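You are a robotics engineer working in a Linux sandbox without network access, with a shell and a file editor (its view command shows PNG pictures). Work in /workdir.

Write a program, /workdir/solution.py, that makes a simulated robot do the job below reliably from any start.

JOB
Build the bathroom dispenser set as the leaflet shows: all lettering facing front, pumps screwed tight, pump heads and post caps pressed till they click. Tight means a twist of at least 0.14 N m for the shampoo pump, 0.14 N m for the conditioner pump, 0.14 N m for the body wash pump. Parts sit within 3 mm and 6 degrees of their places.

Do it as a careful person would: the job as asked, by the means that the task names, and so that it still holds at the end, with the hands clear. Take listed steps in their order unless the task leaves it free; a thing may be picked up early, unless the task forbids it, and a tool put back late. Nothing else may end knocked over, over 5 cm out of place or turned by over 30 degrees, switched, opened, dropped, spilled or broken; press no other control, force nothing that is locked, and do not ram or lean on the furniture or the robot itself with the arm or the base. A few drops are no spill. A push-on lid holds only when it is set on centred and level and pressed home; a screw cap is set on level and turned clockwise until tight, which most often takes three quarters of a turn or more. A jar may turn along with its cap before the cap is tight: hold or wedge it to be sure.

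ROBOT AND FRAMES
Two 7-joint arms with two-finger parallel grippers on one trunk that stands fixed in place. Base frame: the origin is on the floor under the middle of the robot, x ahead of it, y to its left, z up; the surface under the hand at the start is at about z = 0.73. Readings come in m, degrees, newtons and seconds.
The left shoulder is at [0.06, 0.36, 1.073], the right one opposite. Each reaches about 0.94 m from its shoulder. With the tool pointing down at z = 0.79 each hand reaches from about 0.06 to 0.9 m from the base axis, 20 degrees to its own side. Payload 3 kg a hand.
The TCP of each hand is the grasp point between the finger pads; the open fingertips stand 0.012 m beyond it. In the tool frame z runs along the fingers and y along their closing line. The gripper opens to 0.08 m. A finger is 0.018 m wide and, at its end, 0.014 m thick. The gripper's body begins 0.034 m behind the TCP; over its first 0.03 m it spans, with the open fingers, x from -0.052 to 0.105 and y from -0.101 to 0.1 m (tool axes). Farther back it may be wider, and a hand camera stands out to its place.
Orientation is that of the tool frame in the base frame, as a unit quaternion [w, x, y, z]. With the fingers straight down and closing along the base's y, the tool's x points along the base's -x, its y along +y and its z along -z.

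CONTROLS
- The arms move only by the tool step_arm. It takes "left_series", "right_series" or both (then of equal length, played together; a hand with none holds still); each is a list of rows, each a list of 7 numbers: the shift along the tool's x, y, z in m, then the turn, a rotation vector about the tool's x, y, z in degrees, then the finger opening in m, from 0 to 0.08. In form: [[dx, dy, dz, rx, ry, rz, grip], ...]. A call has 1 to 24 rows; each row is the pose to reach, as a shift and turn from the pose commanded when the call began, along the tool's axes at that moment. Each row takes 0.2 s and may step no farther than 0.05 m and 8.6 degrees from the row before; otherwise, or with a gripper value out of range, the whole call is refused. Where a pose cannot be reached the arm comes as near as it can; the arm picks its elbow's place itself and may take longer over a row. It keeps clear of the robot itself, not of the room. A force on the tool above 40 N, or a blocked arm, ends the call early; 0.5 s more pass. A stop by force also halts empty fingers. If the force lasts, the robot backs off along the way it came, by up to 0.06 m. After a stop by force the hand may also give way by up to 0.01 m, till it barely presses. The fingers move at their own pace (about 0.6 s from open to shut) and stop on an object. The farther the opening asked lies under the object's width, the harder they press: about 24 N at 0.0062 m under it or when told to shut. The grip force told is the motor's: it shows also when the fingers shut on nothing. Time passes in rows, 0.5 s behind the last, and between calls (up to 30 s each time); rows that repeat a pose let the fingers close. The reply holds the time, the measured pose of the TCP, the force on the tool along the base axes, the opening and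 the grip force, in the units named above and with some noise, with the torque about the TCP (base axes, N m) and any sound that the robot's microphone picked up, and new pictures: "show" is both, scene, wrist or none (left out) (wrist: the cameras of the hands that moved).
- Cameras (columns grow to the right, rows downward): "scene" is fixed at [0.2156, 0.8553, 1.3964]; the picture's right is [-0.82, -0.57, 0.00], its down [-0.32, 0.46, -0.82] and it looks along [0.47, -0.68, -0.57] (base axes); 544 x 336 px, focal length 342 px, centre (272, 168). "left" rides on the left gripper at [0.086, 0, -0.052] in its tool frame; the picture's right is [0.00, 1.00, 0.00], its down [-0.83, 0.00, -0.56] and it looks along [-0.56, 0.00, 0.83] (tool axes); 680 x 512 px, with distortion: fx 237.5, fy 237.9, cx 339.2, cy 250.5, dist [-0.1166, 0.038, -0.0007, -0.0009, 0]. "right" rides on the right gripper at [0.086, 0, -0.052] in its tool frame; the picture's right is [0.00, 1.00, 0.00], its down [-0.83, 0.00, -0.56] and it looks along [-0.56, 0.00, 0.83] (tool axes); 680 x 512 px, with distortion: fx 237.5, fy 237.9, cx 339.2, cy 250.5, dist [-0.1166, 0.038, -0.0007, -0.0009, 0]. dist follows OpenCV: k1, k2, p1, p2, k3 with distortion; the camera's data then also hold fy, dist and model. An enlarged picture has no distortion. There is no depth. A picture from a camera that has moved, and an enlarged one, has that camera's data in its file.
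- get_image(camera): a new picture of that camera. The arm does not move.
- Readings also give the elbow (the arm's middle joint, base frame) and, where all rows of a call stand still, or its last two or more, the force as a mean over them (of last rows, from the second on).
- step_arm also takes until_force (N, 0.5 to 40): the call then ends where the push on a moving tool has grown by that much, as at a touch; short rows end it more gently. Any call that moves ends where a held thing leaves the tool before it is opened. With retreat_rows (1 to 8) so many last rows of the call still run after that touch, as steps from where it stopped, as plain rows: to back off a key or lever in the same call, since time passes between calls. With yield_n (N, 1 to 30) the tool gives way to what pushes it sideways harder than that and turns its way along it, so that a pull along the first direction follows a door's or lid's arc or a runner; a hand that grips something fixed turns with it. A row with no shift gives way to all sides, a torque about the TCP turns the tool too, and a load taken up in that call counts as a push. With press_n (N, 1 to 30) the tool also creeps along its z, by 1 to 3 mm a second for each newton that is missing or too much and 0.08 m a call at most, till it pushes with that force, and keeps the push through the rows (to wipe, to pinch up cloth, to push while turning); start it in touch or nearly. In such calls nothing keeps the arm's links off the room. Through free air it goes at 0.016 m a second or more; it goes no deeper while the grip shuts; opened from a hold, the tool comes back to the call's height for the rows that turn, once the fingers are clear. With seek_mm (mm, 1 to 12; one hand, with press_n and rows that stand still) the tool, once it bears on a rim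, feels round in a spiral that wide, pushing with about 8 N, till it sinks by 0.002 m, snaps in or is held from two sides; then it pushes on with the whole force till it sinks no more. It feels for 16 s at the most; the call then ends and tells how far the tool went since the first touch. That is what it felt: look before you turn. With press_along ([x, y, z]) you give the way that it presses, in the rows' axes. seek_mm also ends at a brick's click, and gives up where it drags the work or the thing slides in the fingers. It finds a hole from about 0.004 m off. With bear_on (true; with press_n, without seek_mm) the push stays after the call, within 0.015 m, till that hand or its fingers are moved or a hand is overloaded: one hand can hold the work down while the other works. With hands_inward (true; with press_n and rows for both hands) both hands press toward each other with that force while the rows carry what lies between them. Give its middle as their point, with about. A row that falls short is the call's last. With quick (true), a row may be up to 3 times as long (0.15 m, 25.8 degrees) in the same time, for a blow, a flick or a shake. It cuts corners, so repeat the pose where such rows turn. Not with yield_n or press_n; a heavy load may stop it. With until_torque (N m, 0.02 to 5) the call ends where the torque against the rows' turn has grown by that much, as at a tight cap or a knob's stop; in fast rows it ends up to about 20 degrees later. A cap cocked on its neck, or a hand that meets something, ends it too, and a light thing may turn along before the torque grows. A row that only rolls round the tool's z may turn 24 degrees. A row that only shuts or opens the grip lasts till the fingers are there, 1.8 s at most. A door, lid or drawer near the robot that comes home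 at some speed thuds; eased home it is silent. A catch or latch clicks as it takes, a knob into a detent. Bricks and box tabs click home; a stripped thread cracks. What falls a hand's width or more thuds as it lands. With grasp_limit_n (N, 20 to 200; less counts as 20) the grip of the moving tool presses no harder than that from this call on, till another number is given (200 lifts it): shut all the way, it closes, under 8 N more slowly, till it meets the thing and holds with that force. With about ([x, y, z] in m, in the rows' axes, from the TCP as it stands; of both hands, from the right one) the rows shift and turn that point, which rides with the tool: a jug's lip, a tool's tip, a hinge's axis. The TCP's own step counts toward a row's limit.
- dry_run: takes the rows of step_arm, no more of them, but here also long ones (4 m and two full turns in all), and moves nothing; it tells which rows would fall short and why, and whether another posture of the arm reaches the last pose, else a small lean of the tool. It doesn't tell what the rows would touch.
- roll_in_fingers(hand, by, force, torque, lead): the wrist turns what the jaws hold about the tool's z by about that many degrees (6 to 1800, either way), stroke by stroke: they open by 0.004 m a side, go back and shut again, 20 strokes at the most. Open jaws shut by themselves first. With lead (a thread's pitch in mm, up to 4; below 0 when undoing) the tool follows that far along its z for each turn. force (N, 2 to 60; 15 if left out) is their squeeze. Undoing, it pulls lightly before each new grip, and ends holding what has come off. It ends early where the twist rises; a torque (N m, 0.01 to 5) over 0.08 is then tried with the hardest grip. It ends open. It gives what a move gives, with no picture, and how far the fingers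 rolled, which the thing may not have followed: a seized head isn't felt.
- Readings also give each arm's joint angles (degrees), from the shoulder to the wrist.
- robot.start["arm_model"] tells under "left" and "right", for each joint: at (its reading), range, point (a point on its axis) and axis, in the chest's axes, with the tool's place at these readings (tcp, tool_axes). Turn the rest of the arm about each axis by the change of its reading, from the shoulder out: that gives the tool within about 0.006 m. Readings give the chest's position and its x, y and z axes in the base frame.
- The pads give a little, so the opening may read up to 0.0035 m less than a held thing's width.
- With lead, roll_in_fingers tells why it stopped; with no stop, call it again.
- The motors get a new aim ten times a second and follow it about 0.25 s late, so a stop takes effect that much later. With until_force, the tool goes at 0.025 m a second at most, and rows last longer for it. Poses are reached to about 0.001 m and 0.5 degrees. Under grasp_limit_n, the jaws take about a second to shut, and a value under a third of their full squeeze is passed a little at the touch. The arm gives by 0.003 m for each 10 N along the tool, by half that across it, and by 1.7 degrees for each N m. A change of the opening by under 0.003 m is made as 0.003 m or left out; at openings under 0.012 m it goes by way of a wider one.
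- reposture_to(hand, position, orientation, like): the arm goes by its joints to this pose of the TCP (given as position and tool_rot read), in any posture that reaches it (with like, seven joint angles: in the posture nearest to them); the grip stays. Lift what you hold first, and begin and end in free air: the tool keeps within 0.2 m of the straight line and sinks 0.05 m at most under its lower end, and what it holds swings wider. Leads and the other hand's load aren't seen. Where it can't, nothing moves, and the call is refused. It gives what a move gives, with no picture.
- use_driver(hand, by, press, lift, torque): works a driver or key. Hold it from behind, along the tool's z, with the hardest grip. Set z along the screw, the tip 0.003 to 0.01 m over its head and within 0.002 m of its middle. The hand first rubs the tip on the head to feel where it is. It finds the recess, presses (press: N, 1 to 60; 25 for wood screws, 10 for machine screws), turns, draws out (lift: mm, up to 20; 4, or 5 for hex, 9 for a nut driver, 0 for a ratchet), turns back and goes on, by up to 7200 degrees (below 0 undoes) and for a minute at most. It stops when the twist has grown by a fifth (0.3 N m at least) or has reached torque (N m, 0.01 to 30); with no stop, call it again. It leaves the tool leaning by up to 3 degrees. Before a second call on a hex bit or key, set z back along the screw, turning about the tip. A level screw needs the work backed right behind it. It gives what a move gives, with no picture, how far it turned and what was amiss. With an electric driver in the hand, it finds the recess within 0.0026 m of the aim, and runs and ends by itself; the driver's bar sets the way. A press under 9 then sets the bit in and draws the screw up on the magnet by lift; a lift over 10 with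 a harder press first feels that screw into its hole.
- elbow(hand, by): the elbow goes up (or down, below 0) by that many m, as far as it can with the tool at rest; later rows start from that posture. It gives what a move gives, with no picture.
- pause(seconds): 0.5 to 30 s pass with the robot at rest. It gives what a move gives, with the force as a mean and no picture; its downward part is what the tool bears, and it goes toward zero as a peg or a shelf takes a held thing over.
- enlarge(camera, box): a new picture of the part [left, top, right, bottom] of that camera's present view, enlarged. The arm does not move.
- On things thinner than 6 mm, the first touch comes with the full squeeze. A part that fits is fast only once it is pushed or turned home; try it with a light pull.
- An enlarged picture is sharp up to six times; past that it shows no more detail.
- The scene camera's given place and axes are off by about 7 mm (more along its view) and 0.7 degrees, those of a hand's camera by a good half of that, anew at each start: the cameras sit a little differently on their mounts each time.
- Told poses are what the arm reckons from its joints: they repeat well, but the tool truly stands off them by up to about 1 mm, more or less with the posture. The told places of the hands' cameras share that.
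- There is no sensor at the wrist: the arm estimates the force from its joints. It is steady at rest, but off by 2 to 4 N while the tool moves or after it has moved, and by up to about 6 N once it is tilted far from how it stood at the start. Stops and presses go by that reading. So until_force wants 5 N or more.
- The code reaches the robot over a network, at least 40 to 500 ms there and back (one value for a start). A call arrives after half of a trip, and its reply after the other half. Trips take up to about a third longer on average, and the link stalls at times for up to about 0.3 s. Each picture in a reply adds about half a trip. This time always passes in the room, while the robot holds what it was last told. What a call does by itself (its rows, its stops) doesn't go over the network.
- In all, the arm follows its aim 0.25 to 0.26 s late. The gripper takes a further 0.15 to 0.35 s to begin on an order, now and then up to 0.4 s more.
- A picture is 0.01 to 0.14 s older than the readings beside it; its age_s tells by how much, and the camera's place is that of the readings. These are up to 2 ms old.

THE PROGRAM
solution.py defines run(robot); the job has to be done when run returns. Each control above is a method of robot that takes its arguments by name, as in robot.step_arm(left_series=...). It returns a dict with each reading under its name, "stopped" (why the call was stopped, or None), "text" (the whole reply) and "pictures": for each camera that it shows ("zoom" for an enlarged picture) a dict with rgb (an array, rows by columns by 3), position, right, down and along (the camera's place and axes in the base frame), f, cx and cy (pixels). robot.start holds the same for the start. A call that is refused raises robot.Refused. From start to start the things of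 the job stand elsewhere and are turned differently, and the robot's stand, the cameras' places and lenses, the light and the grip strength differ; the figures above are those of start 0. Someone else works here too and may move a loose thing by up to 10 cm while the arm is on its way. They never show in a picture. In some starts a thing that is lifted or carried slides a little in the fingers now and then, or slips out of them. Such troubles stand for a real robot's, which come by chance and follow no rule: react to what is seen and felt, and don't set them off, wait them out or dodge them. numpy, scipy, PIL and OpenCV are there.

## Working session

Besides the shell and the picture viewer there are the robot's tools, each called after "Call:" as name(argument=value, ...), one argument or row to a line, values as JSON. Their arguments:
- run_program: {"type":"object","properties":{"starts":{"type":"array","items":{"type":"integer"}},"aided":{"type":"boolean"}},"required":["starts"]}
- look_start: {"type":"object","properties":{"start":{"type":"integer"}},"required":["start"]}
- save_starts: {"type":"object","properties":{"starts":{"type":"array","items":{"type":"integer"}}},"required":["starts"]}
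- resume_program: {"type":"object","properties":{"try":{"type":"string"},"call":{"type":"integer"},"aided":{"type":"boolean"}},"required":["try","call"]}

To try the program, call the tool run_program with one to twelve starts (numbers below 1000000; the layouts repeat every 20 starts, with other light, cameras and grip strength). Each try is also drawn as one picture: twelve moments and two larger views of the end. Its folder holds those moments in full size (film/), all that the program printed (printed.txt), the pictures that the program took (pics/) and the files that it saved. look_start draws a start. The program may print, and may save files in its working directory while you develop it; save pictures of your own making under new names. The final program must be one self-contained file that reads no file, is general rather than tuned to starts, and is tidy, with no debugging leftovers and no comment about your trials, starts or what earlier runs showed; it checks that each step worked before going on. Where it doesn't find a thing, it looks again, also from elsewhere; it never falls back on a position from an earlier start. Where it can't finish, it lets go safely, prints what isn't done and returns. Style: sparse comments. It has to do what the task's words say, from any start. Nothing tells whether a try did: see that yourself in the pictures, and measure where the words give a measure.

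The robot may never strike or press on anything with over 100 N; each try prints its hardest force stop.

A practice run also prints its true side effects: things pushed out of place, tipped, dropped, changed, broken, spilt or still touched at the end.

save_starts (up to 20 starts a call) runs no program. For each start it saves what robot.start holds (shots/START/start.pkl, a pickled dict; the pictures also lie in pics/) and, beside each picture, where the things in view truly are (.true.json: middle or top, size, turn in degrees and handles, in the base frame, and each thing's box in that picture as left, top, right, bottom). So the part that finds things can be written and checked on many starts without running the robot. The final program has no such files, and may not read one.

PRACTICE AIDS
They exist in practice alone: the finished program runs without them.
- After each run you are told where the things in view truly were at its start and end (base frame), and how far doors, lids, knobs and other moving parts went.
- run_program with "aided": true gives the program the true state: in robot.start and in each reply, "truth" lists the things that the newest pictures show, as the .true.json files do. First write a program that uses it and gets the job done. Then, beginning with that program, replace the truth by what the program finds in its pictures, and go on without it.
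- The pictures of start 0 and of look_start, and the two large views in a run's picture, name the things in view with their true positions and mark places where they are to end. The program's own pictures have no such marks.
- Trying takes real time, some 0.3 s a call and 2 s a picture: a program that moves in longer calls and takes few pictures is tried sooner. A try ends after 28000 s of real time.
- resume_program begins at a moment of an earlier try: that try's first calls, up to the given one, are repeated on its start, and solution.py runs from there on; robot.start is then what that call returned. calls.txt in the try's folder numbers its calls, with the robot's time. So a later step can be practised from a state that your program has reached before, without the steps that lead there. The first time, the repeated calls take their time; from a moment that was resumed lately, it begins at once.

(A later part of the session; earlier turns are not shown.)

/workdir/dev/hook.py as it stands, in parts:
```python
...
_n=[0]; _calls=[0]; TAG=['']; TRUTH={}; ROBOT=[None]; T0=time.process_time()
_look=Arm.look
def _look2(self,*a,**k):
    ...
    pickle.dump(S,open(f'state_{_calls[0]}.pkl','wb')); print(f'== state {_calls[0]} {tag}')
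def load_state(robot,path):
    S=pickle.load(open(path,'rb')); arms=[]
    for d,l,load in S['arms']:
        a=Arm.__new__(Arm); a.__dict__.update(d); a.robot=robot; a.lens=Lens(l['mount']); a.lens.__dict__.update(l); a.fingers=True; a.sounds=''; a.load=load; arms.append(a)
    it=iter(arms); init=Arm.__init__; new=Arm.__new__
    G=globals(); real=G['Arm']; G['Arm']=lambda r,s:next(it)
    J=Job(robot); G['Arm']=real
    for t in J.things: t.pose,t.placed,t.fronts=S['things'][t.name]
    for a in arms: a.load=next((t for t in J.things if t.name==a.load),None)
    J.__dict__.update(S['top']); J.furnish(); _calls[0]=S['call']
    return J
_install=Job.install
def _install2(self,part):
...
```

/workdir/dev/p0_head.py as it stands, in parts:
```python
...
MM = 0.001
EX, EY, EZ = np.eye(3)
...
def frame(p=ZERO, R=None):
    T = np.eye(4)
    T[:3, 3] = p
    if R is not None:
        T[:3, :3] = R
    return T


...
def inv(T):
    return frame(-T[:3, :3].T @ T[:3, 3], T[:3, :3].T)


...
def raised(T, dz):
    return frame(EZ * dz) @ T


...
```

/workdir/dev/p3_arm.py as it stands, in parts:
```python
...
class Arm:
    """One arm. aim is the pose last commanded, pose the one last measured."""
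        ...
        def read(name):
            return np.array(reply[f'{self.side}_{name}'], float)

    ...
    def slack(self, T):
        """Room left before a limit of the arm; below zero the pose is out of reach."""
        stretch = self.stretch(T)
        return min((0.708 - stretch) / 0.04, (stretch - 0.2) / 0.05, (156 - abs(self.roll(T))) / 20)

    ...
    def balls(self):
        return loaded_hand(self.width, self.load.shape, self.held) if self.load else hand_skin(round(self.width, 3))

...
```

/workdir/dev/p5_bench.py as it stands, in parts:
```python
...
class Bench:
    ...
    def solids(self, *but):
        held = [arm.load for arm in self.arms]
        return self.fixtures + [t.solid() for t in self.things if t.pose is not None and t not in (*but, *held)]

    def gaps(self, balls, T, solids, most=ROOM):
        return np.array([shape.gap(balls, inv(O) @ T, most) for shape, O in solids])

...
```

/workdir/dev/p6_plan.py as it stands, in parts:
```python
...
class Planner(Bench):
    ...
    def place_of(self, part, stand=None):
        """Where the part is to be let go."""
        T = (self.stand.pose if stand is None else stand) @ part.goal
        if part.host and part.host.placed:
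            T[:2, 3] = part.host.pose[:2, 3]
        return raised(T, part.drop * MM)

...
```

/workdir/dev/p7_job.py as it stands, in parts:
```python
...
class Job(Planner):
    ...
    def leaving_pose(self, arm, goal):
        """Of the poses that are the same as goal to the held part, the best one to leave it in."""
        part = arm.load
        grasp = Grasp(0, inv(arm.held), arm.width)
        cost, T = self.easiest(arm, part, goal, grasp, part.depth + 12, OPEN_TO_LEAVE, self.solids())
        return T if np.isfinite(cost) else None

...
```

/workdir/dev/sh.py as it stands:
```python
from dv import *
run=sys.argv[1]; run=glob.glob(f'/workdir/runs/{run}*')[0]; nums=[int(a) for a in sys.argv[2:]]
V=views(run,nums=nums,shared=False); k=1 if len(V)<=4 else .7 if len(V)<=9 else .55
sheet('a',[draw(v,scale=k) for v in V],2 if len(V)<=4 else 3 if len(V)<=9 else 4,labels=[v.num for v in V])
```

Call:
resume_program(
  try="015_start19",
  call=169,
  aided=true,
)

```text
start 19: the program crashed; ended at 1534 s after 528 calls; force stops 0; side effects: dispensers conditioner name is still touched; picture: runs/020_start19/film.png
truly, at the start (base frame, m): dispenser stand middle [0.607, 0.03, 0.794], turned -83.0 degrees; shampoo bottle middle [0.682, 0.203, 0.791], turned 95.0 degrees; shampoo name plate middle [0.522, 0.322, 0.748], turned -101.0 degrees; conditioner bottle middle [0.762, 0.486, 0.791], turned 155.0 degrees; conditioner name plate middle [0.506, 0.242, 0.748], turned -101.0 degrees; body wash bottle middle [0.735, 0.02, 0.791], turned -139.0 degrees; body wash name plate middle [0.538, 0.403, 0.748], turned -101.0 degrees; lock bar middle [0.614, 0.376, 0.746], turned -82.0 degrees; shampoo pump middle [0.746, -0.178, 0.806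], turned -101.0 degrees; shampoo pump head middle [0.618, -0.349, 0.74], turned -133.0 degrees; conditioner pump middle [0.735, -0.235, 0.806], turned -101.0 degrees; conditioner pump head middle [0.537, -0.175, 0.74], turned -98.0 degrees; body wash pump middle [0.725, -0.292, 0.806], turned -101.0 degrees; body wash pump head middle [0.494, -0.248, 0.74], turned -94.0 degrees; post cap middle [0.503, -0.089, 0.739], turned -101.0 degrees; post cap middle [0.546, -0.127, 0.739], turned -123.0 degrees
truly, at the end (base frame, m): dispenser stand middle [0.607, 0.03, 0.794], turned -83.0 degrees; shampoo bottle middle [0.616, 0.094, 0.803], turned -84.0 degrees; shampoo name plate middle [0.56, 0.087, 0.756], turned -83.0 degrees; conditioner bottle middle [0.623, 0.032, 0.803], turned -82.0 degrees; conditioner name plate middle [0.475, 0.451, 1.071], turned -90.0 degrees; body wash bottle middle [0.631, -0.029, 0.803], turned -84.0 degrees; body wash name plate middle [0.574, -0.037, 0.756], turned -83.0 degrees; lock bar middle [0.624, 0.033, 0.843], turned -83.0 degrees; shampoo pump middle [0.616, 0.094, 0.827], turned -127.0 degrees; shampoo pump head middle [0.604, 0.092, 0.888], turned -82.0 degrees; conditioner pump middle [0.623, 0.032, 0.828], turned -98.0 degrees; conditioner pump head middle [0.611, 0.031, 0.888], turned -83.0 degrees; body wash pump middle [0.631, -0.029, 0.827], turned -124.0 degrees; body wash pump head middle [0.619, -0.031, 0.888], turned -84.0 degrees; post cap middle [0.636, -0.073, 0.857], turned -104.0 degrees; post cap middle [0.61, 0.137, 0.857], turned -120.0 degrees
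 err 0.4 -0.9 -0.3 y0.7 truetilt 0
  #661 v104 t1416 c30 face conditioner name plate (506.4 241.1 733.7 y-100.3 t0.0) 0.109 2312.369 
  #661 v104 t1416 c30 pick conditioner name plate (506.4 241.1 733.7 y-100.3 t0.0) left 0.476 (-0.0 -5.3 33.3 y-90.0 t154.0) 51 
  #663 v104 t1429 c30 felt   0.3 left [-1.5 -0.8 -1. ] 
  #664 v105 t1429 c31 sight conditioner name plate (506.3 240.5 733.8 y-101.1 t0.0) 0.904  | err 0.3 -1.5 -0.2 y-0.1 truetilt 0
  #665 v105 t1433 c31 felt   0.2 left [-2.5 -0.8 -1.4] 
  #666 v105 t1435 c31 gripped   49.000 41.200 
TROUBLE no clear way for the left arm
  #681 v111 t1469 c40 found stand (607.2 29.8 730.5 y-82.9 t0.0) 0.819  | err 0.2 -0.2 -0.0 y0.1 truetilt 0
== state 681 before conditioner name plate
TROUBLE no clear way for the left arm
  #695 v117 t1526 c80 found stand (607.2 29.9 730.5 y-82.9 t0.0) 0.815  | err 0.2 -0.1 -0.0 y0.1 truetilt 0
== state 695 before conditioner name plate
TROUBLE no clear way for the left arm
Traceback (most recent call last):
  File "solution.py", line 1681, in run
    if RESUME: load_state(robot,RESUME).assemble()
               ~~~~~~~~~~~~~~~~~~~~~~~~~~~~~~~~~^^
  File "solution.py", line 1609, in assemble
    self.install(part)
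    ~~~~~~~~~~~~^^^^^^
  File "solution.py", line 1676, in _install2
    save_state(self,'before '+part.name); return _install(self,part)
                                                 ~~~~~~~~^^^^^^^^^^^
  File "solution.py", line 1573, in install
    if not any(self.insert(arm, part, offset) for offset in ((0, 0), (0, 0), (0, 0.7), (0, -0.7), (0.7, 0), (-0.7, 0))):
           ~~~^^^^^^^^^^^^^^^^^^^^^^^^^^^^^^^^^^^^^^^^^^^^^^^^^^^^^^^^^^^^^^^^^^^^^^^^^^^^^^^^^^^^^^^^^^^^^^^^^^^^^^^^^
  File "solution.py", line 1573, in <genexpr>
    if not any(self.insert(arm, part, offset) for offset in ((0, 0), (0, 0), (0, 0.7), (0, -0.7), (0.7, 0), (-0.7, 0))):
               ~~~~~~~~~~~^^^^^^^^^^^^^^^^^^^
  File "solution.py", line 1486, in insert
    self.travel(arm, (free + [over])[0])
    ~~~~~~~~~~~^^^^^^^^^^^^^^^^^^^^^^^^^
  File "solution.py", line 1055, in travel
    self.move(arm, goal)
    ~~~~~~~~~^^^^^^^^^^^
  File "solution.py", line 1044, in move
    raise Trouble(f'no clear way for the {arm.side} arm')
<run_path>.Trouble: no clear way for the left arm
```

```bash
cd /workdir; cut -c1-180 runs/020_start19/printed.txt | head -170
```

```text
== state 169 before shampoo pump
  #169 v0 t361 c0 pick shampoo pump (745.4 -178.4 829.8 y-0.5 t0.0) right 0.010 (0.0 0.0 15.0 y180.0 t180.0) -60 
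  #171 v1 t364 c0 sight shampoo pump (746.3 -178.1 829.8 y-0.5 t0.0) 0.771  | err 0.3 -0.1 -0.5 y-0.0 truetilt 0
  #172 v1 t368 c0 felt   0.6 left [-0.5 -0.6 -0.9] 
  #173 v1 t370 c0 gripped   30.600 41.400 
  #176 v2 t377 c1 sight shampoo pump (616.8 93.2 961.3 y-23.0 t0.8) 0.799 hold (0.6 0.3 -0.0 y-0.0 t0.6)  | err 1.1 -0.9 -1.0 y0.0 truetilt 0
  #177 v3 t377 c1 sight stand (607.3 29.5 730.5 y-82.9 t0.0) 0.901  | err 0.3 -0.5 -0.0 y0.1 truetilt 0
  #178 v4 t377 c1 sight shampoo bottle (615.2 93.1 742.5 y-82.9 t0.0) 0.827  | err 0.2 0.1 1.3 y-0.9 truetilt 0
  #180 v4 t384 c1 felt   6.1 left [-1.3  0.  10.2] 
  #183 v5 t388 c2 sight shampoo pump (615.9 92.6 962.9 y-23.0 t5.6) 0.766 hold (0.8 -0.1 0.3 y-0.0 t5.5)  | err 2.0 -0.6 -0.3 y0.0 truetilt 5
  #184 v6 t388 c2 sight stand (607.2 29.6 730.8 y-83.0 t0.0) 0.903  | err 0.2 -0.4 0.3 y0.0 truetilt 0
  #185 v7 t388 c2 sight shampoo bottle (615.8 93.0 742.8 y-83.0 t0.0) 0.830  | err -0.2 -0.0 1.6 y0.0 truetilt 0
      #187 step_arm {'until_force': 8} stopped: stopped in row 2 (right hand): touch {}
  #187 v7 t397 c2 felt   7.2 left [-0.6 -0.1  0.4] 
  #190 v8 t401 c3 sight shampoo pump (616.2 93.1 962.7 y-22.6 t0.4) 0.811 hold (-0.0 0.0 0.0 y0.0 t0.1)  | err 2.1 -0.7 -0.6 y-0.0 truetilt 1
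  #191 v9 t401 c3 sight stand (607.4 29.6 730.7 y-83.0 t0.0) 0.898  | err 0.4 -0.4 0.2 y0.0 truetilt 0
  #192 v10 t401 c3 sight shampoo bottle (616.1 93.0 742.7 y-83.0 t0.0) 0.821  | err 0.1 0.0 1.5 y0.0 truetilt 0
  #194 v10 t409 c3 felt   7.1 left [-1.6  0.  12.3] 
  #197 v11 t413 c3 sight shampoo pump (616.5 93.2 963.0 y-22.7 t0.3) 0.818 hold (0.0 -0.0 -0.0 y0.0 t0.0)  | err 1.4 -0.8 -1.4 y-0.0 truetilt 1
  #198 v12 t413 c3 sight stand (607.4 29.5 730.7 y-83.0 t0.0) 0.892  | err 0.4 -0.5 0.2 y0.0 truetilt 0
  #199 v13 t413 c3 sight shampoo bottle (616.1 93.1 742.7 y-83.0 t0.0) 0.825  | err 0.1 0.1 1.6 y0.0 truetilt 0
      #201 step_arm {'until_force': 8} stopped: stopped in row 3 (right hand): touch {}
  #201 v13 t420 c3 felt   7.2 left [ 0.3 -0.9  0.3] 
  #204 v14 t424 c3 sight shampoo pump (616.7 93.3 962.7 y-23.3 t0.2) 0.797 hold (0.1 0.0 -0.1 y-0.0 t0.0)  | err 1.7 -0.8 -1.6 y-0.0 truetilt 1
  #205 v15 t424 c3 sight stand (607.2 29.7 730.5 y-83.0 t0.0) 0.904  | err 0.2 -0.3 0.0 y0.0 truetilt 0
  #206 v16 t424 c3 sight shampoo bottle (615.9 93.3 742.5 y-83.0 t0.0) 0.835  | err -0.1 0.3 1.4 y0.0 truetilt 0
      #208 step_arm {'until_force': 8} stopped: stopped in row 3 (right hand): touch {}
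  #208 v16 t432 c3 felt   6.7 left [-0.2  0.4 -0.3] 
  #211 v17 t436 c4 sight shampoo pump (616.0 93.0 963.0 y-23.2 t0.3) 0.784 hold (0.0 0.0 -0.0 y0.0 t0.1)  | err 1.9 -0.9 -1.3 y0.0 truetilt 1
  #212 v18 t436 c4 sight stand (607.2 29.6 730.5 y-83.0 t0.0) 0.902  | err 0.2 -0.4 0.0 y0.0 truetilt 0
  #213 v19 t436 c4 sight shampoo bottle (615.9 93.2 742.5 y-83.0 t0.0) 0.817  | err -0.1 0.2 1.4 y0.0 truetilt 0
      #215 step_arm {'until_force': 8} stopped: stopped in row 3 (right hand): touch {}
  #215 v19 t444 c4 felt   7.4 left [-0.4 -0.2  0.4] 
TROUBLE the shampoo pump did not go in
  #231 v25 t473 c6 found stand (607.8 29.2 730.5 y-82.9 t0.0) 0.853  | err 0.8 -0.8 0.0 y0.1 truetilt 0
== state 231 before shampoo pump
  #236 v26 t488 c6 sight shampoo pump (616.0 92.9 962.6 y-22.9 t0.4) 0.770 hold (0.0 0.0 0.0 y0.0 t0.1)  | err 1.9 -0.9 -0.7 y-0.0 truetilt 1
  #237 v27 t488 c6 sight stand (607.4 29.6 730.6 y-82.9 t0.0) 0.889  | err 0.4 -0.4 0.1 y0.1 truetilt 0
  #238 v28 t488 c7 sight shampoo bottle (616.1 93.3 742.6 y-82.9 t0.0) 0.826  | err 0.1 0.3 1.5 y0.1 truetilt 0
      #240 step_arm {'until_force': 8} stopped: stopped in row 3 (right hand): touch {}
  #240 v28 t495 c7 felt   7.1 left [-0.1  0.  -0.3] 
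  #243 v29 t499 c7 sight shampoo pump (616.6 93.5 962.5 y-23.0 t0.3) 0.784 hold (0.0 0.0 -0.0 y-0.0 t0.0)  | err 1.5 -0.4 -0.8 y0.0 truetilt 1
  #244 v30 t499 c7 sight stand (607.3 29.6 730.6 y-83.0 t0.0) 0.900  | err 0.3 -0.4 0.1 y0.0 truetilt 0
  #245 v31 t499 c7 sight shampoo bottle (615.9 93.4 742.6 y-83.0 t0.0) 0.826  | err -0.1 -0.6 1.4 y0.0 truetilt 0
      #247 step_arm {'until_force': 8} stopped: stopped in row 3 (right hand): touch {}
  #247 v31 t507 c7 felt   6.7 left [0.8 0.5 0.6] 
  #250 v32 t511 c7 sight shampoo pump (616.0 93.8 962.8 y-23.0 t0.2) 0.776 hold (-0.1 -0.0 0.0 y0.0 t0.0)  | err 1.9 -0.1 -1.5 y-0.0 truetilt 1
  #251 v33 t511 c7 sight stand (607.2 29.6 730.5 y-83.0 t0.0) 0.904  | err 0.2 -0.4 0.0 y0.0 truetilt 0
  #252 v34 t511 c7 sight shampoo bottle (615.7 93.5 742.5 y-83.0 t0.0) 0.816  | err -0.3 -0.5 1.4 y0.0 truetilt 0
      #254 step_arm {'until_force': 8} stopped: stopped in row 2 (right hand): touch {}
  #254 v34 t518 c7 felt   7.4 left [-1.1 -0.3  0.3] 
  #257 v35 t522 c8 sight shampoo pump (615.8 94.1 962.5 y-23.1 t0.0) 0.781 hold (0.1 0.0 -0.0 y0.0 t0.1)  | err 1.8 -0.9 -0.8 y-0.0 truetilt 1
  #258 v36 t522 c8 sight stand (607.3 29.3 730.6 y-82.9 t0.0) 0.906  | err 0.3 -0.7 0.1 y0.1 truetilt 0
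  #259 v37 t522 c8 sight shampoo bottle (615.8 93.4 742.6 y-82.9 t0.0) 0.817  | err -0.2 -0.6 1.4 y0.1 truetilt 0
      #261 step_arm {'until_force': 8} stopped: stopped in row 3 (right hand): touch {}
  #261 v37 t530 c8 felt   7.2 left [-0.3  0.6  0.2] 
  #264 v38 t534 c8 sight shampoo pump (615.9 93.5 962.9 y-23.1 t0.4) 0.765 hold (-0.0 0.0 0.0 y0.0 t0.1)  | err 1.8 -0.4 -1.4 y0.0 truetilt 1
  #265 v39 t534 c8 sight stand (607.4 29.6 730.6 y-83.0 t0.0) 0.909  | err 0.4 -0.4 0.2 y0.0 truetilt 0
  #266 v40 t534 c8 sight shampoo bottle (616.0 93.8 742.6 y-83.0 t0.0) 0.817  | err 0.0 -0.2 1.5 y0.0 truetilt 0
      #268 step_arm {'until_force': 8} stopped: stopped in row 3 (right hand): touch {}
  #268 v40 t541 c8 felt   6.2 left [-1.  -0.6 -0.3] 
  #271 v41 t546 c8 sight shampoo pump (616.1 93.5 962.3 y-23.2 t0.3) 0.783 hold (-0.1 -0.0 0.0 y0.0 t0.1)  | err 1.2 -0.6 -1.0 y0.0 truetilt 0
  #272 v42 t546 c8 sight stand (607.2 29.4 730.5 y-83.0 t0.0) 0.899  | err 0.2 -0.6 -0.0 y0.0 truetilt 0
  #273 v43 t546 c8 sight shampoo bottle (615.7 93.6 742.5 y-83.0 t0.0) 0.829  | err -0.3 -0.4 1.3 y0.0 truetilt 0
      #275 step_arm {'until_force': 8} stopped: stopped in row 3 (right hand): touch {}
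  #275 v43 t553 c8 felt   7.2 left [-0.5 -0.1 -0.1] 
TROUBLE the shampoo pump did not go in
  #291 v49 t582 c11 found stand (607.7 29.2 730.5 y-82.9 t0.0) 0.853  | err 0.7 -0.8 -0.0 y0.1 truetilt 0
== state 291 before shampoo pump
  #296 v50 t597 c11 sight shampoo pump (615.8 93.7 962.7 y-22.5 t0.5) 0.782 hold (-0.0 0.0 0.1 y-0.0 t0.1)  | err 1.6 -0.1 -0.7 y0.0 truetilt 1
  #297 v51 t597 c11 sight stand (607.3 29.7 730.6 y-83.0 t0.0) 0.903  | err 0.3 -0.3 0.1 y0.0 truetilt 0
  #298 v52 t597 c11 sight shampoo bottle (616.0 94.0 742.6 y-83.0 t0.0) 0.829  | err -0.0 -0.0 1.5 y0.0 truetilt 0
      #299 step_arm {'until_force': 8} stopped: stopped in row 21 (right hand): touch {}
  #299 v52 t603 c11 felt   7.3 left [ 0.  -0.8  1.2] 
  #302 v53 t607 c11 sight shampoo pump (616.3 93.9 962.6 y-22.9 t0.2) 0.767 hold (0.1 -0.0 -0.0 y0.0 t0.1)  | err 1.3 -0.1 -1.7 y0.0 truetilt 1
  #303 v54 t607 c12 sight stand (607.3 29.8 730.4 y-83.0 t0.0) 0.913  | err 0.3 -0.2 -0.1 y0.0 truetilt 0
  #304 v55 t607 c12 sight shampoo bottle (615.9 94.1 742.4 y-83.0 t0.0) 0.839  | err -0.1 0.1 1.3 y0.0 truetilt 0
      #306 step_arm {'until_force': 8} stopped: stopped in row 3 (right hand): touch {}
  #306 v55 t615 c12 felt   7.4 left [ 0.  -1.   1.5] 
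  #309 v56 t619 c12 sight shampoo pump (616.1 94.6 962.4 y-23.1 t0.3) 0.750 hold (0.1 -0.0 -0.0 y-0.0 t0.1)  | err 2.0 -0.3 -0.9 y-0.0 truetilt 1
  #310 v57 t619 c12 sight stand (607.5 29.6 730.5 y-83.0 t0.0) 0.914  | err 0.5 -0.4 0.0 y0.0 truetilt 0
  #311 v58 t619 c12 sight shampoo bottle (616.1 93.9 742.5 y-83.0 t0.0) 0.830  | err 0.1 -0.1 1.4 y0.0 truetilt 0
  #313 v58 t627 c12 felt   1.0 left [0.  0.1 0.3] 
  #317 v58 t632 c12 twist   [ 0.05 -0.07 -0.03] 871.0 [0.5 0.3 3.1] 
  #318 v58 t633 c12 turned   32.894 871.3 [2.9 1.8 3.8] 
  #326 v58 t656 c12 twist   [-0.08 -0.09  0.08] 870.8 [ 1.4 -0.2 -0.7] 
  #328 v58 t664 c12 turned   305.673 868.7 [2.1 2.5 0. ] 
  #336 v58 t685 c13 twist   [-0.04  0.09 -0.03] 868.6 [ 1.6 -0.6  0.3] 
  #338 v58 t694 c13 turned   578.442 866.7 [1.4 0.9 0.7] 
  #346 v58 t715 c13 twist   [-0.07 -0.06 -0.12] 867.1 [ 1.   0.  -0.4] 
      #347 step_arm {'until_torque': 0.4} stopped: stopped in row 18 (right hand): the torque grew by the amount asked {}
  #347 v58 t721 c13 turned   721.518 865.8 [-0.6  0.1  1.4] 
  #354 v58 t737 c13 twist   [0.06 0.34 0.5 ] 866.0 [ 2.2 -2.1 -1.1] 
  #360 v58 t747 c14 twist   [0.28 0.53 0.35] 866.0 [ 2.  -3.1  2.2] 
  #360 v58 t747 c14 fast shampoo pump  True 
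  #363 v59 t751 c14 sight shampoo pump (615.7 93.0 850.9 y-83.0 t0.0) 0.822  | err 0.7 -1.0 -0.4 y0.0 truetilt 0
  #363 v59 t751 c14 placed shampoo pump (0.0 -0.1 -0.6 y-0.0 t0.0) 0.822 
== state 363 before conditioner pump
  #363 v59 t751 c14 pick conditioner pump (734.8 -235.7 829.8 y-0.5 t0.0) right 0.010 (0.0 0.0 15.0 y180.0 t180.0) -56 
  #367 v59 t764 c14 felt   0.8 left [-0.1  0.2 -0.5] 
  #368 v60 t764 c14 sight conditioner pump (735.3 -235.3 829.8 y-0.5 t0.0) 0.864  | err 0.3 -0.3 -0.6 y-0.0 truetilt 0
  #369 v60 t769 c14 felt   0.7 left [ 0.2 -0.4 -0.6] 
  #370 v60 t771 c14 gripped   30.600 40.800 
  #373 v60 t779 c14 felt   0.7 left [ 1.1 -0.3 -1. ] 
  #374 v61 t779 c14 sight conditioner pump (624.7 32.2 963.3 y-3.0 t0.6) 0.856 hold (0.6 0.7 0.7 y-0.0 t0.5)  | err 0.9 0.1 -1.1 y0.0 truetilt 0
  #375 v62 t779 c14 sight stand (607.4 29.4 730.2 y-83.0 t0.0) 0.917  | err 0.4 -0.6 -0.3 y-0.0 truetilt 0
  #376 v63 t779 c14 sight conditioner bottle (623.4 31.8 742.2 y-83.0 t0.0) 0.826  | err 0.4 -0.2 1.0 y-0.0 truetilt 0
      #378 step_arm {'until_force': 8} stopped: stopped in row 3 (right hand): touch {}
  #378 v63 t786 c14 felt   7.4 left [-1.2 -0.5 -0.9] 
  #381 v63 t792 c14 felt   0.7 left [-0.4  0.6 -0.5] 
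  #382 v64 t792 c15 sight conditioner pump (622.9 31.6 961.8 y-3.0 t0.2) 0.857 hold (0.2 -0.0 -0.1 y0.0 t0.2)  | err 1.0 -0.3 -1.5 y0.0 truetilt 1
  #383 v65 t792 c15 sight stand (607.2 29.7 730.2 y-83.0 t0.0) 0.915  | err 0.2 -0.3 -0.3 y-0.0 truetilt 0
  #384 v66 t792 c15 sight conditioner bottle (623.2 32.2 742.2 y-83.0 t0.0) 0.845  | err 0.2 0.2 1.1 y-0.0 truetilt 0
      #386 step_arm {'until_force': 8} stopped: stopped in row 3 (right hand): touch {}
  #386 v66 t799 c15 felt   7.0 left [-0.1 -0.9  0.1] 
  #389 v66 t805 c15 felt   0.8 left [ 0.5  0.8 -0.5] 
  #390 v67 t805 c15 sight conditioner pump (623.8 32.8 962.1 y-3.0 t0.7) 0.872 hold (0.1 -0.0 0.0 y0.0 t0.6)  | err 1.1 -0.3 -1.3 y-0.0 truetilt 0
  #391 v68 t805 c15 sight stand (607.4 29.5 730.2 y-83.0 t0.0) 0.914  | err 0.4 -0.5 -0.3 y-0.0 truetilt 0
  #392 v69 t805 c15 sight conditioner bottle (623.4 32.2 742.2 y-83.0 t0.0) 0.846  | err 0.4 -0.8 1.1 y-0.0 truetilt 0
  #394 v69 t813 c15 felt   0.5 left [-1.1 -0.3  1.6] 
  #398 v69 t818 c15 twist   [ 0.09  0.16 -0.07] 870.4 [-2.3 -0.8  3.3] 
  #399 v69 t820 c15 turned   48.995 870.2 [ 0.2 -0.6  1.6] 
  #407 v69 t842 c15 twist   [0.03 0.08 0.11] 870.5 [-0.3 -0.2  0. ] 
  #409 v69 t850 c15 turned   321.987 868.6 [-0.7 -2.5 -0.4] 
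  #417 v69 t872 c16 twist   [-0.2  -0.09 -0.11] 868.6 [-0.4 -1.3 -1.2] 
  #419 v69 t880 c16 turned   594.978 866.7 [ 0.8 -1.2 -1.7] 
  #427 v69 t902 c16 twist   [ 0.04 -0.13  0.02] 866.8 [ 1.3 -0.5 -1.4] 
      #428 step_arm {'until_torque': 0.4} stopped: stopped in row 16 (right hand): the torque grew by the amount asked {}
  #428 v69 t906 c16 turned   723.496 866.6 [ 0.3 -0.6  0.2] 
  #435 v69 t922 c16 twist   [0.38 0.26 0.17] 865.4 [ 0.1 -0.2 -0.3] 
      #436 step_arm {'until_torque': 0.4} stopped: stopped in row 3 (right hand): the torque grew by the amount asked {}
  #436 v69 t923 c16 turned   744.209 865.3 [-1.3 -0.7 -0.2] 
  #442 v69 t933 c17 twist   [0.13 0.16 0.34] 865.8 [-0.1 -1.1 -0.3] 
      #443 step_arm {'until_torque': 0.4} stopped: stopped in row 3 (right hand): the torque grew by the amount asked {}
  #443 v69 t934 c17 turned   760.150 865.8 [ 0.8 -0.7 -0.3] 
  #449 v69 t944 c17 twist   [0.09 0.04 0.24] 865.8 [-0.1 -0.6 -1. ] 
      #450 step_arm {'until_torque': 0.4} stopped: stopped in row 3 (right hand): the torque grew by the amount asked {}
  #450 v69 t945 c17 turned   774.346 865.6 [ 0.7 -0.2 -0.7] 
  #456 v69 t956 c17 twist   [0.19 0.22 0.19] 865.8 [ 0.  -0.1 -0.2] 
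      #457 step_arm {'until_torque': 0.4} stopped: stopped in row 3 (right hand): the torque grew by the amount asked {}
  #457 v69 t957 c17 turned   790.171 865.7 [-0.7  0.3  0.4] 
  #463 v69 t968 c17 twist   [0.37 0.33 0.21] 865.4 [ 1.1  0.  -0.6] 
  #469 v69 t978 c17 twist   [0.38 0.17 0.18] 866.0 [-0.1 -1.1  0.3] 
      #470 step_arm {'until_torque': 0.4} stopped: stopped in row 3 (right hand): the torque grew by the amount asked {}
  #470 v69 t979 c17 turned   804.535 866.0 [ 0.2  0.3 -0.4] 
  #476 v69 t989 c18 twist   [0.22 0.53 0.38] 865.6 [-0.9 -1.1  0.3] 
  #482 v69 t999 c18 twist   [0.27 0.16 0.27] 865.5 [ 0.2 -1.2  0.4] 
      #483 step_arm {'until_torque': 0.4} stopped: stopped in row 3 (right hand): the torque grew by the amount asked {}
  #483 v69 t1000 c18 turned   821.021 865.5 [-0.8 -0.6 -0.6] 
  #486 v69 t1006 c18 fast conditioner pump  False 
  #489 v70 t1010 c18 sight conditioner pump (623.2 31.3 851.2 y-83.0 t0.0) 0.768  | err 0.2 -0.7 -1.2 y0.0 truetilt 0
  #489 v70 t1010 c18 placed conditioner pump (0.1 -0.1 -0.0 y-0.0 t0.0) 0.768 
== state 489 before body wash pump
  #489 v70 t1010 c18 pick body wash pump (724.1 -293.0 829.8 y-0.5 t0.0) right 0.010 (0.0 0.0 15.0 y180.0 t180.0) -51 
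  #493 v70 t1024 c18 felt   1.2 left [ 0.2 -0.5 -0.6] 
  #494 v71 t1024 c18 sight body wash pump (724.4 -292.2 829.7 y-0.5 t0.0) 0.724  | err -0.6 -0.2 -0.6 y-0.0 truetilt 0
  #495 v71 t1028 c18 felt   0.6 left [-0.4  0.6 -0.6] 
  #496 v71 t1030 c18 gripped   30.600 40.700 
  #499 v71 t1038 c19 felt   0.9 left [-0.3 -1.3 -1.2] 
  #500 v72 t1038 c19 sight body wash pump (631.9 -29.1 962.0 y-23.2 t0.0) 0.713 hold (0.8 0.6 0.1 y0.0 t0.1)  | err 0.9 -0.1 -1.4 y0.0 truetilt 0
  #501 v73 t1038 c19 sight stand (607.0 29.6 730.1 y-83.0 t0.0) 0.911  | err -0.0 -0.4 -0.4 y-0.0 truetilt 0
  #502 v74 t1038 c19 sight body wash bottle (630.9 -29.2 742.1 y-83.0 t0.0) 0.794  | err -0.1 -0.2 0.9 y-0.0 truetilt 0
      #504 step_arm {'until_force': 8} stopped: stopped in row 4 (right hand): touch {}
  #504 v74 t1046 c19 felt   6.6 left [-1.1  0.   0.1] 
  #507 v74 t1052 c19 felt   0.8 left [ 0.3 -0.8 -0.1] 
  #508 v75 t1052 c19 sight body wash pump (631.3 -29.6 962.6 y-22.8 t0.5) 0.623 hold (0.0 -0.0 -0.1 y0.0 t0.6)  | err 0.3 0.2 -0.8 y0.0 truetilt 2
  #509 v76 t1052 c19 sight stand (607.2 29.6 730.2 y-83.0 t0.0) 0.909  | err 0.2 -0.4 -0.2 y-0.0 truetilt 0
  #510 v77 t1052 c19 sight body wash bottle (631.0 -29.2 742.2 y-83.0 t0.0) 0.800  | err 0.0 -0.2 1.1 y-0.0 truetilt 0
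  #512 v77 t1059 c19 felt   0.6 left [-0.7 -1.   0.4] 
  #516 v77 t1065 c19 twist   [0.18 0.   0.2 ] 871.4 [-1.9  0.   2.5] 
```

```bash
cd /workdir; cut -c1-180 runs/020_start19/printed.txt | sed -n 171,290p
```

```text
  #517 v77 t1066 c19 turned   40.999 871.1 [-0.7 -1.3  3.4] 
  #525 v77 t1088 c20 twist   [-0.06 -0.07 -0.09] 870.9 [-0.8 -0.8  0.6] 
  #527 v77 t1097 c20 turned   314.002 868.8 [-0.4 -1.9  0. ] 
  #535 v77 t1118 c20 twist   [-0.07 -0.08  0.02] 868.6 [ 0.1 -0.3 -0.5] 
  #537 v77 t1127 c20 turned   587.004 866.6 [ 0.5 -1.2 -0.1] 
  #545 v77 t1148 c20 twist   [0.01 0.08 0.05] 866.1 [-0.6 -0.1 -0.2] 
      #546 step_arm {'until_torque': 0.4} stopped: stopped in row 19 (right hand): the torque grew by the amount asked {}
  #546 v77 t1152 c20 turned   733.275 865.5 [-0.8  0.6  0. ] 
  #553 v77 t1168 c21 twist   [0.12 0.24 0.61] 865.5 [ 0.  -0.6 -0.8] 
  #559 v77 t1178 c21 twist   [0.78 0.55 0.68] 865.6 [-0.3 -0.1 -0.7] 
  #559 v77 t1178 c21 fast body wash pump  True 
  #562 v78 t1182 c21 sight body wash pump (630.9 -30.0 851.2 y-83.0 t0.0) 0.807  | err -0.1 -1.0 -0.2 y-0.0 truetilt 0
  #562 v78 t1182 c21 placed body wash pump (0.1 0.3 -0.1 y-0.0 t0.0) 0.807 
== state 562 before shampoo pump head
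  #562 v78 t1182 c21 pick shampoo pump head (626.1 -357.9 729.8 y-136.2 t0.0) right 0.150 (0.0 0.0 17.0 y-62.0 t180.0) -63 
  #566 v78 t1200 c21 felt   0.8 left [-0.6 -0.5  0.5] 
  #567 v79 t1200 c22 sight shampoo pump head (626.3 -357.8 729.7 y-133.4 t0.0) 0.730  | err -0.4 -0.6 -0.1 y-0.4 truetilt 0
  #568 v79 t1204 c22 felt   0.8 left [-0.5  0.2  0.1] 
  #569 v79 t1206 c22 gripped   22.700 40.800 
  #573 v79 t1220 c23 felt   0.2 left [-0.4 -0.8 -1. ] 
  #574 v80 t1220 c23 sight shampoo pump head (615.9 94.5 902.4 y-83.2 t0.4) 0.657 hold (-0.5 0.3 0.0 y-0.1 t0.4)  | err 0.1 0.1 -0.4 y-0.2 truetilt 0
  #575 v81 t1220 c23 sight stand (606.9 29.9 730.2 y-82.9 t0.0) 0.885  | err -0.1 -0.1 -0.3 y0.1 truetilt 0
  #576 v82 t1220 c23 sight shampoo pump (615.2 93.7 851.2 y-82.9 t0.0) 0.812  | err 0.2 -0.3 -0.2 y-0.0 truetilt 0
  #577 v82 t1224 c23 felt   2.7 left [1.4 0.4 4.4] 
  #578 v82 t1225 c23 pressed   900.3 [-0.5 -0.5  7.9]  
  #579 v82 t1226 c23 pressed   898.7 [-0.7 -1.4 10.1]  
      #580 step_arm {} stopped: None {'heard': 'snap'}
  #580 v82 t1228 c23 pressed   894.2 [-0.7  0.   8.7] snap 
  #581 v82 t1229 c23 fast shampoo pump head  True 
  #584 v83 t1233 c23 sight shampoo pump head (615.2 93.8 878.1 y-82.1 t0.0) 0.831  | err -0.6 0.1 0.3 y-0.1 truetilt 1
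  #584 v83 t1233 c23 placed shampoo pump head (-0.3 0.1 1.4 y0.9 t0.0) 0.831 
== state 584 before conditioner pump head
  #584 v83 t1233 c23 pick conditioner pump head (549.3 -177.5 729.8 y-99.7 t0.0) right 0.000 (0.0 0.0 17.0 y-90.0 t180.0) -75 
  #586 v83 t1243 c23 felt   0.5 left [ 0.3  0.4 -0.3] 
  #587 v84 t1243 c23 sight conditioner pump head (549.3 -177.2 729.7 y-97.3 t0.0) 0.793  | err 0.5 -0.7 -0.1 y0.7 truetilt 0
  #588 v84 t1248 c23 felt   0.3 left [ 0.1 -0.2  0.1] 
  #589 v84 t1249 c23 gripped   22.600 40.700 
  #592 v85 t1255 c23 sight conditioner pump head (623.5 33.3 902.0 y-82.8 t0.2) 0.740 hold (-0.4 0.4 -0.1 y0.1 t0.4)  | err 0.7 -0.2 -0.8 y0.2 truetilt 1
  #593 v86 t1255 c24 sight stand (607.1 29.6 730.2 y-83.1 t0.0) 0.896  | err 0.1 -0.4 -0.3 y-0.1 truetilt 0
  #594 v87 t1255 c24 sight conditioner pump (623.0 32.0 851.2 y-83.1 t0.0) 0.813  | err 0.0 0.0 -1.1 y-0.0 truetilt 0
  #595 v87 t1259 c24 felt   2.8 left [ 0.3 -0.6  4.2] 
  #596 v87 t1260 c24 pressed   900.6 [-0.4 -0.8  8. ]  
  #597 v87 t1262 c24 pressed   899.2 [ 0.7 -0.9 10.7]  
      #598 step_arm {} stopped: None {'heard': 'snap'}
  #598 v87 t1263 c24 pressed   894.7 [-0.4 -0.4  9.1] snap 
  #599 v87 t1264 c24 fast conditioner pump head  True 
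  #602 v88 t1268 c24 sight conditioner pump head (623.0 32.4 878.0 y-82.6 t0.0) 0.752  | err 0.2 -0.1 0.2 y0.4 truetilt 0
  #602 v88 t1268 c24 placed conditioner pump head (-0.9 0.2 1.3 y0.5 t0.0) 0.752 
== state 602 before body wash pump head
  #602 v88 t1268 c24 pick body wash pump head (507.4 -249.3 729.8 y-94.2 t0.0) right 0.000 (0.0 0.0 17.0 y-90.0 t180.0) -63 
  #604 v88 t1278 c24 felt   0.6 left [-0.9  1.  -1. ] 
  #605 v89 t1278 c24 sight body wash pump head (505.7 -249.4 729.8 y-93.5 t0.0) 0.737  | err -0.2 -0.7 0.0 y0.5 truetilt 0
  #606 v89 t1283 c24 felt   0.5 left [0.  0.8 0.1] 
  #607 v89 t1285 c24 gripped   22.600 40.800 
  #610 v90 t1291 c24 sight body wash pump head (630.4 -30.1 902.7 y-83.1 t0.6) 0.793 hold (0.1 -0.8 0.4 y-0.1 t0.4)  | err -0.3 -0.5 -0.0 y0.9 truetilt 0
  #611 v91 t1291 c25 sight stand (607.2 29.4 730.2 y-83.1 t0.0) 0.876  | err 0.2 -0.6 -0.3 y-0.1 truetilt 0
  #612 v92 t1291 c25 sight body wash pump (630.7 -29.8 851.2 y-83.1 t0.0) 0.679  | err -0.3 -0.8 -0.2 y0.0 truetilt 0
  #613 v92 t1294 c25 felt   3.1 left [-0.9 -0.9  4.4] 
  #614 v92 t1296 c25 pressed   900.2 [-1.4 -1.7  8.7]  
  #615 v92 t1297 c25 pressed   899.1 [-1.6 -2.2 11.3]  
      #616 step_arm {} stopped: None {'heard': 'snap'}
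  #616 v92 t1298 c25 pressed   894.9 [-1.2 -1.5  8.4] snap 
  #617 v92 t1300 c25 fast body wash pump head  True 
  #620 v93 t1304 c25 sight body wash pump head (631.2 -29.3 877.8 y-83.0 t0.0) 0.729  | err 0.4 0.2 0.0 y1.0 truetilt 1
  #620 v93 t1304 c25 placed body wash pump head (-0.8 0.8 1.1 y0.1 t0.0) 0.729 
== state 620 before shampoo name plate
  #624 v93 t1318 c26 felt   0.6 left [-1.2 -1.6 -1.6] 
  #625 v94 t1318 c26 sight shampoo name plate (523.3 321.2 733.7 y-100.2 t0.0) 0.700  | err 1.3 -0.8 -0.3 y0.8 truetilt 0
  #625 v94 t1318 c26 face shampoo name plate (523.3 321.2 733.7 y-100.2 t0.0) 0.174 2633.778 
  #625 v94 t1318 c26 pick shampoo name plate (523.3 321.2 733.7 y-100.2 t0.0) left 0.000 (-0.0 -5.3 33.3 y-90.0 t154.0) 38 
  #627 v94 t1328 c26 felt   0.8 left [-1.7 -0.7 -1.2] 
  #628 v95 t1328 c26 sight shampoo name plate (522.4 322.1 733.9 y-101.6 t0.0) 0.911  | err 0.4 0.1 -0.1 y-0.6 truetilt 0
  #629 v95 t1332 c26 felt   0.8 left [-2.6 -0.8 -1.4] 
  #630 v95 t1334 c26 gripped   48.700 41.100 
  #633 v95 t1348 c27 felt   0.6 left [-1.8 -0.8 -1.8] 
  #634 v96 t1348 c27 sight shampoo name plate (558.7 85.7 763.9 y-83.1 t0.7) 0.919 hold (0.1 0.2 0.6 y-0.0 t0.6)  | err 0.6 -0.4 -0.1 y-0.1 truetilt 0
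  #635 v97 t1348 c27 sight stand (607.1 29.6 730.6 y-83.1 t0.0) 0.707  | err 0.1 -0.4 0.1 y-0.1 truetilt 0
      #636 step_arm {'until_force': 8} stopped: stopped in row 8 (left hand): touch {}
  #636 v97 t1351 c27 felt   1.6 left [-2.6 -1.2  0.9] 
  #636 v97 t1351 c27 fast shampoo name plate  True 
  #639 v98 t1355 c27 sight shampoo name plate (560.4 86.0 739.9 y-83.0 t0.0) 0.564  | err 0.4 -1.0 -2.1 y-0.0 truetilt 10
  #639 v98 t1355 c27 placed shampoo name plate (0.4 1.5 -0.6 y0.0 t0.0) 0.564 
== state 639 before body wash name plate
  #641 v98 t1365 c28 felt   0.7 left [-1.7 -1.1 -0.7] 
  #642 v99 t1365 c28 sight body wash name plate (538.7 402.1 733.7 y-101.0 t0.0) 0.802  | err 0.7 -0.9 -0.3 y-0.0 truetilt 0
  #642 v99 t1365 c28 face body wash name plate (538.7 402.1 733.7 y-101.0 t0.0) 0.153 4180.685 
  #642 v99 t1365 c28 pick body wash name plate (538.7 402.1 733.7 y-101.0 t0.0) left 0.000 (-0.0 -5.3 33.3 y-90.0 t154.0) 25 
  #644 v99 t1375 c28 felt   1.0 left [-2.  -1.4 -2.4] 
  #645 v100 t1375 c28 sight body wash name plate (539.6 401.8 734.0 y-101.4 t0.0) 0.867  | err 1.6 -1.2 0.0 y-0.4 truetilt 0
  #646 v100 t1379 c28 felt   0.5 left [-1.5 -1.1 -2.5] 
  #647 v100 t1381 c28 gripped   49.000 41.400 
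  #651 v100 t1397 c29 felt   0.4 left [-3.5 -2.3 -1.2] 
  #652 v101 t1397 c29 sight body wash name plate (573.7 -36.3 765.0 y-83.3 t0.6) 0.909 hold (-0.4 -0.2 1.0 y-0.1 t0.8)  | err 0.5 -0.3 -0.0 y-0.3 truetilt 0
  #653 v102 t1397 c29 sight stand (606.8 29.2 730.5 y-83.0 t0.0) 0.723  | err -0.2 -0.8 -0.0 y-0.0 truetilt 0
      #654 step_arm {'until_force': 8} stopped: stopped in row 8 (left hand): touch {}
  #654 v102 t1400 c29 felt   1.6 left [-1.9 -1.  -1.1] 
  #654 v102 t1400 c29 fast body wash name plate  True 
  #657 v103 t1404 c29 sight body wash name plate (573.7 -37.2 739.7 y-83.1 t0.0) 0.860  | err -0.3 -0.2 -2.3 y-0.1 truetilt 0
  #657 v103 t1404 c29 placed body wash name plate (-0.1 0.2 -0.8 y-0.0 t0.0) 0.860 
== state 657 before conditioner name plate
  #660 v103 t1416 c30 felt   0.4 left [-0.7 -1.7 -0.1] 
  #661 v104 t1416 c30 sight conditioner name plate (506.4 241.1 733.7 y-100.3 t0.0) 0.700  | err 0.4 -0.9 -0.3 y0.7 truetilt 0
  #661 v104 t1416 c30 face conditioner name plate (506.4 241.1 733.7 y-100.3 t0.0) 0.109 2312.369 
  #661 v104 t1416 c30 pick conditioner name plate (506.4 241.1 733.7 y-100.3 t0.0) left 0.476 (-0.0 -5.3 33.3 y-90.0 t154.0) 51 
  #663 v104 t1429 c30 felt   0.3 left [-1.5 -0.8 -1. ] 
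  #664 v105 t1429 c31 sight conditioner name plate (506.3 240.5 733.8 y-101.1 t0.0) 0.904  | err 0.3 -1.5 -0.2 y-0.1 truetilt 0
  #665 v105 t1433 c31 felt   0.2 left [-2.5 -0.8 -1.4] 
  #666 v105 t1435 c31 gripped   49.000 41.200 
TROUBLE no clear way for the left arm
  #681 v111 t1469 c40 found stand (607.2 29.8 730.5 y-82.9 t0.0) 0.819  | err 0.2 -0.2 -0.0 y0.1 truetilt 0
== state 681 before conditioner name plate
TROUBLE no clear way for the left arm
  #695 v117 t1526 c80 found stand (607.2 29.9 730.5 y-82.9 t0.0) 0.815  | err 0.2 -0.1 -0.0 y0.1 truetilt 0
== state 695 before conditioner name plate
TROUBLE no clear way for the left arm
Traceback (most recent call last):
```

```bash
cd /workdir/dev; python sh.py 020 96 97 98 103; cat > t30.py <<'EOF'
from dv import *
exec(open('hook.py').read().split("_look=Arm.look")[0])
def note(*a): pass
src=open('hook.py').read(); exec(src[src.index('def load_state'):src.index('_install=Job')])
class R: Refused=Exception
J=load_state(R(),'/workdir/runs/020_start19/state_695.pkl')
arm=J.arms[1]; part=arm.load
goal=J.leaving_pose(arm,J.place_of(part)); over=raised(goal,(part.depth+14)*MM)@inv(arm.held)
S=J.solids(); names=['table','wall','leaf']+[t.name for t in J.things if t is not part]
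for out in (0,.02,.04,.08):
  for up in (0,.02,.04,.06,.08,.1,.14):
    g=J.gaps(arm.balls(),raised(over@frame(-EZ*out),up),S)
    print(out,up,[(n[:22],round(x*1000,1)) for n,x in zip(names,g) if x<.0199],round(arm.slack(raised(over@frame(-EZ*out),up)),2))
EOF
python t30.py
```

```text
Traceback (most recent call last):
  File "/workdir/dev/t30.py", line 6, in <module>
    J=load_state(R(),'/workdir/runs/020_start19/state_695.pkl')
  File "<string>", line 7, in load_state
  File "/workdir/dev/p5_bench.py", line 13, in __init__
    self.arms = [Arm(robot, 'right'), Arm(robot, 'left')]
                 ~~~^^^^^^^^^^^^^^^^
  File "/workdir/dev/p3_arm.py", line 69, in __init__
    start, self.sounds = robot.start, ''
                         ^^^^^^^^^^^
AttributeError: 'R' object has no attribute 'start'
```

View /workdir/pics/a.png

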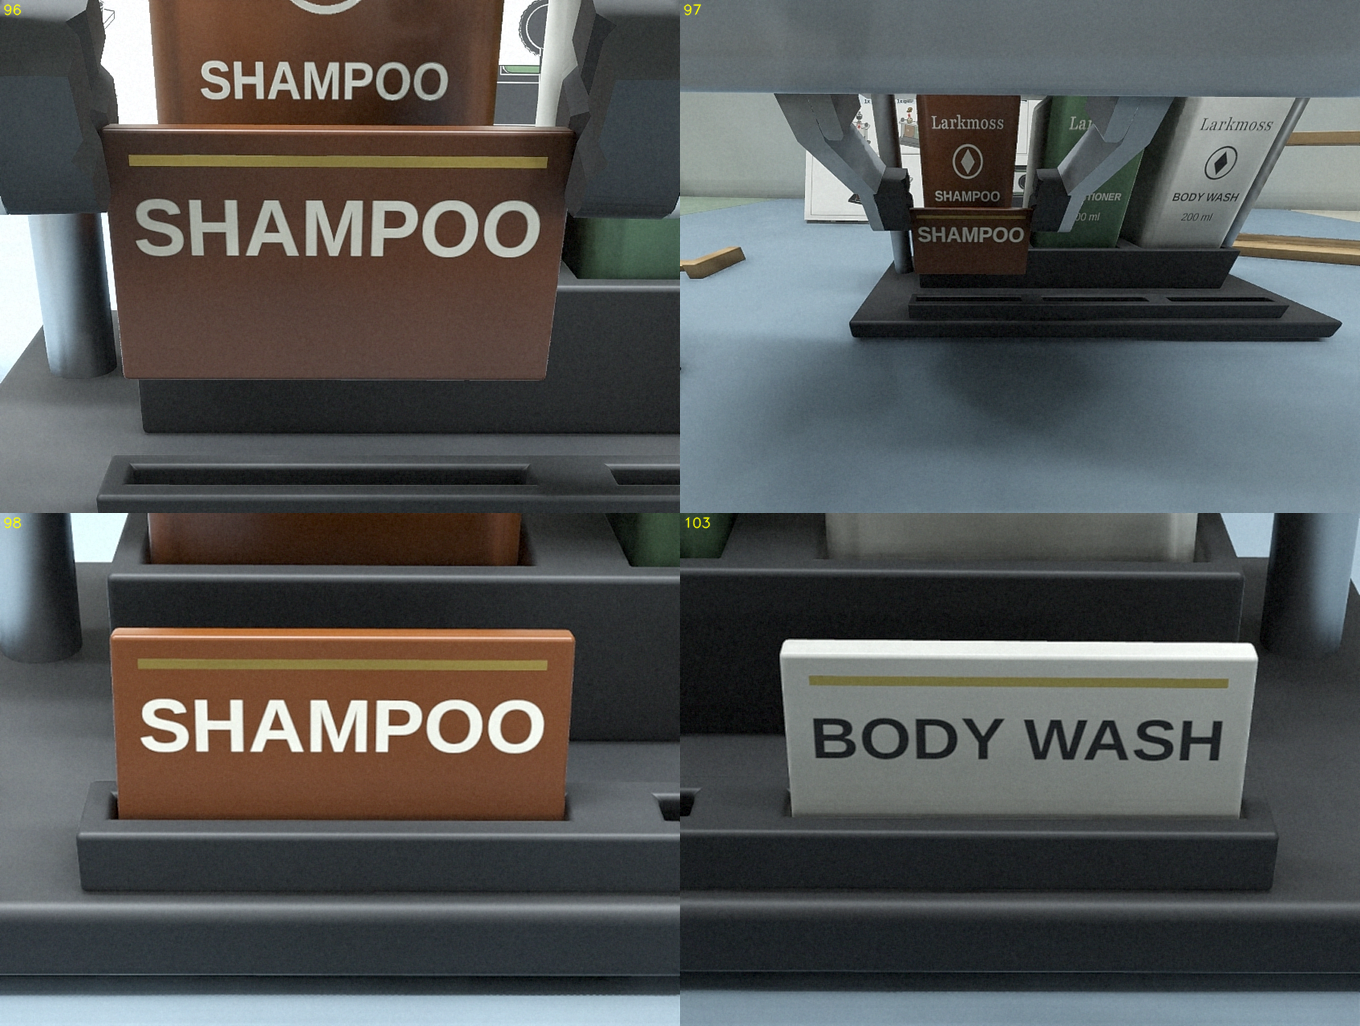

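```bash
cd /workdir/dev; cat >> dv.py <<'EOF'
_calls=[0]
def note(*a): pass
_src=open('/workdir/dev/hook.py').read(); exec(_src[_src.index('def load_state'):_src.index('_install=Job')])
class _R: Refused=Exception
def state(run,call): return load_state(_R(),glob.glob(f'/workdir/runs/{run}*/state_{call}.pkl')[0])
EOF
sed -i '2,6d' t30.py; sed -i "1a J=state('020',695)" t30.py; python t30.py
```

```text
0 0 [('conditioner pump head', np.float64(8.5)), ('conditioner pump', np.float64(18.9)), ('shampoo name plate', np.float64(12.3)), ('body wash name plate', np.float64(12.3))] 3.19
0 0.02 [('conditioner pump head', np.float64(-0.7))] 3.19
0 0.04 [('conditioner pump head', np.float64(10.6))] 3.19
0 0.06 [] 3.19
0 0.08 [] 3.19
0 0.1 [] 3.19
0 0.14 [] 3.19
0.02 0 [('conditioner pump head', np.float64(8.0))] 3.15
0.02 0.02 [('conditioner pump head', np.float64(12.8))] 3.15
0.02 0.04 [] 3.15
0.02 0.06 [] 3.15
0.02 0.08 [] 3.15
0.02 0.1 [] 3.15
0.02 0.14 [] 3.15
0.04 0 [('conditioner pump head', np.float64(18.5))] 3.12
0.04 0.02 [] 3.12
0.04 0.04 [] 3.12
0.04 0.06 [] 3.12
0.04 0.08 [] 3.12
0.04 0.1 [] 3.12
0.04 0.14 [] 3.12
0.08 0 [] 3.05
0.08 0.02 [] 3.05
0.08 0.04 [] 3.05
0.08 0.06 [] 3.05
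0.08 0.08 [] 3.05
0.08 0.1 [] 3.05
0.08 0.14 [] 3.05
```

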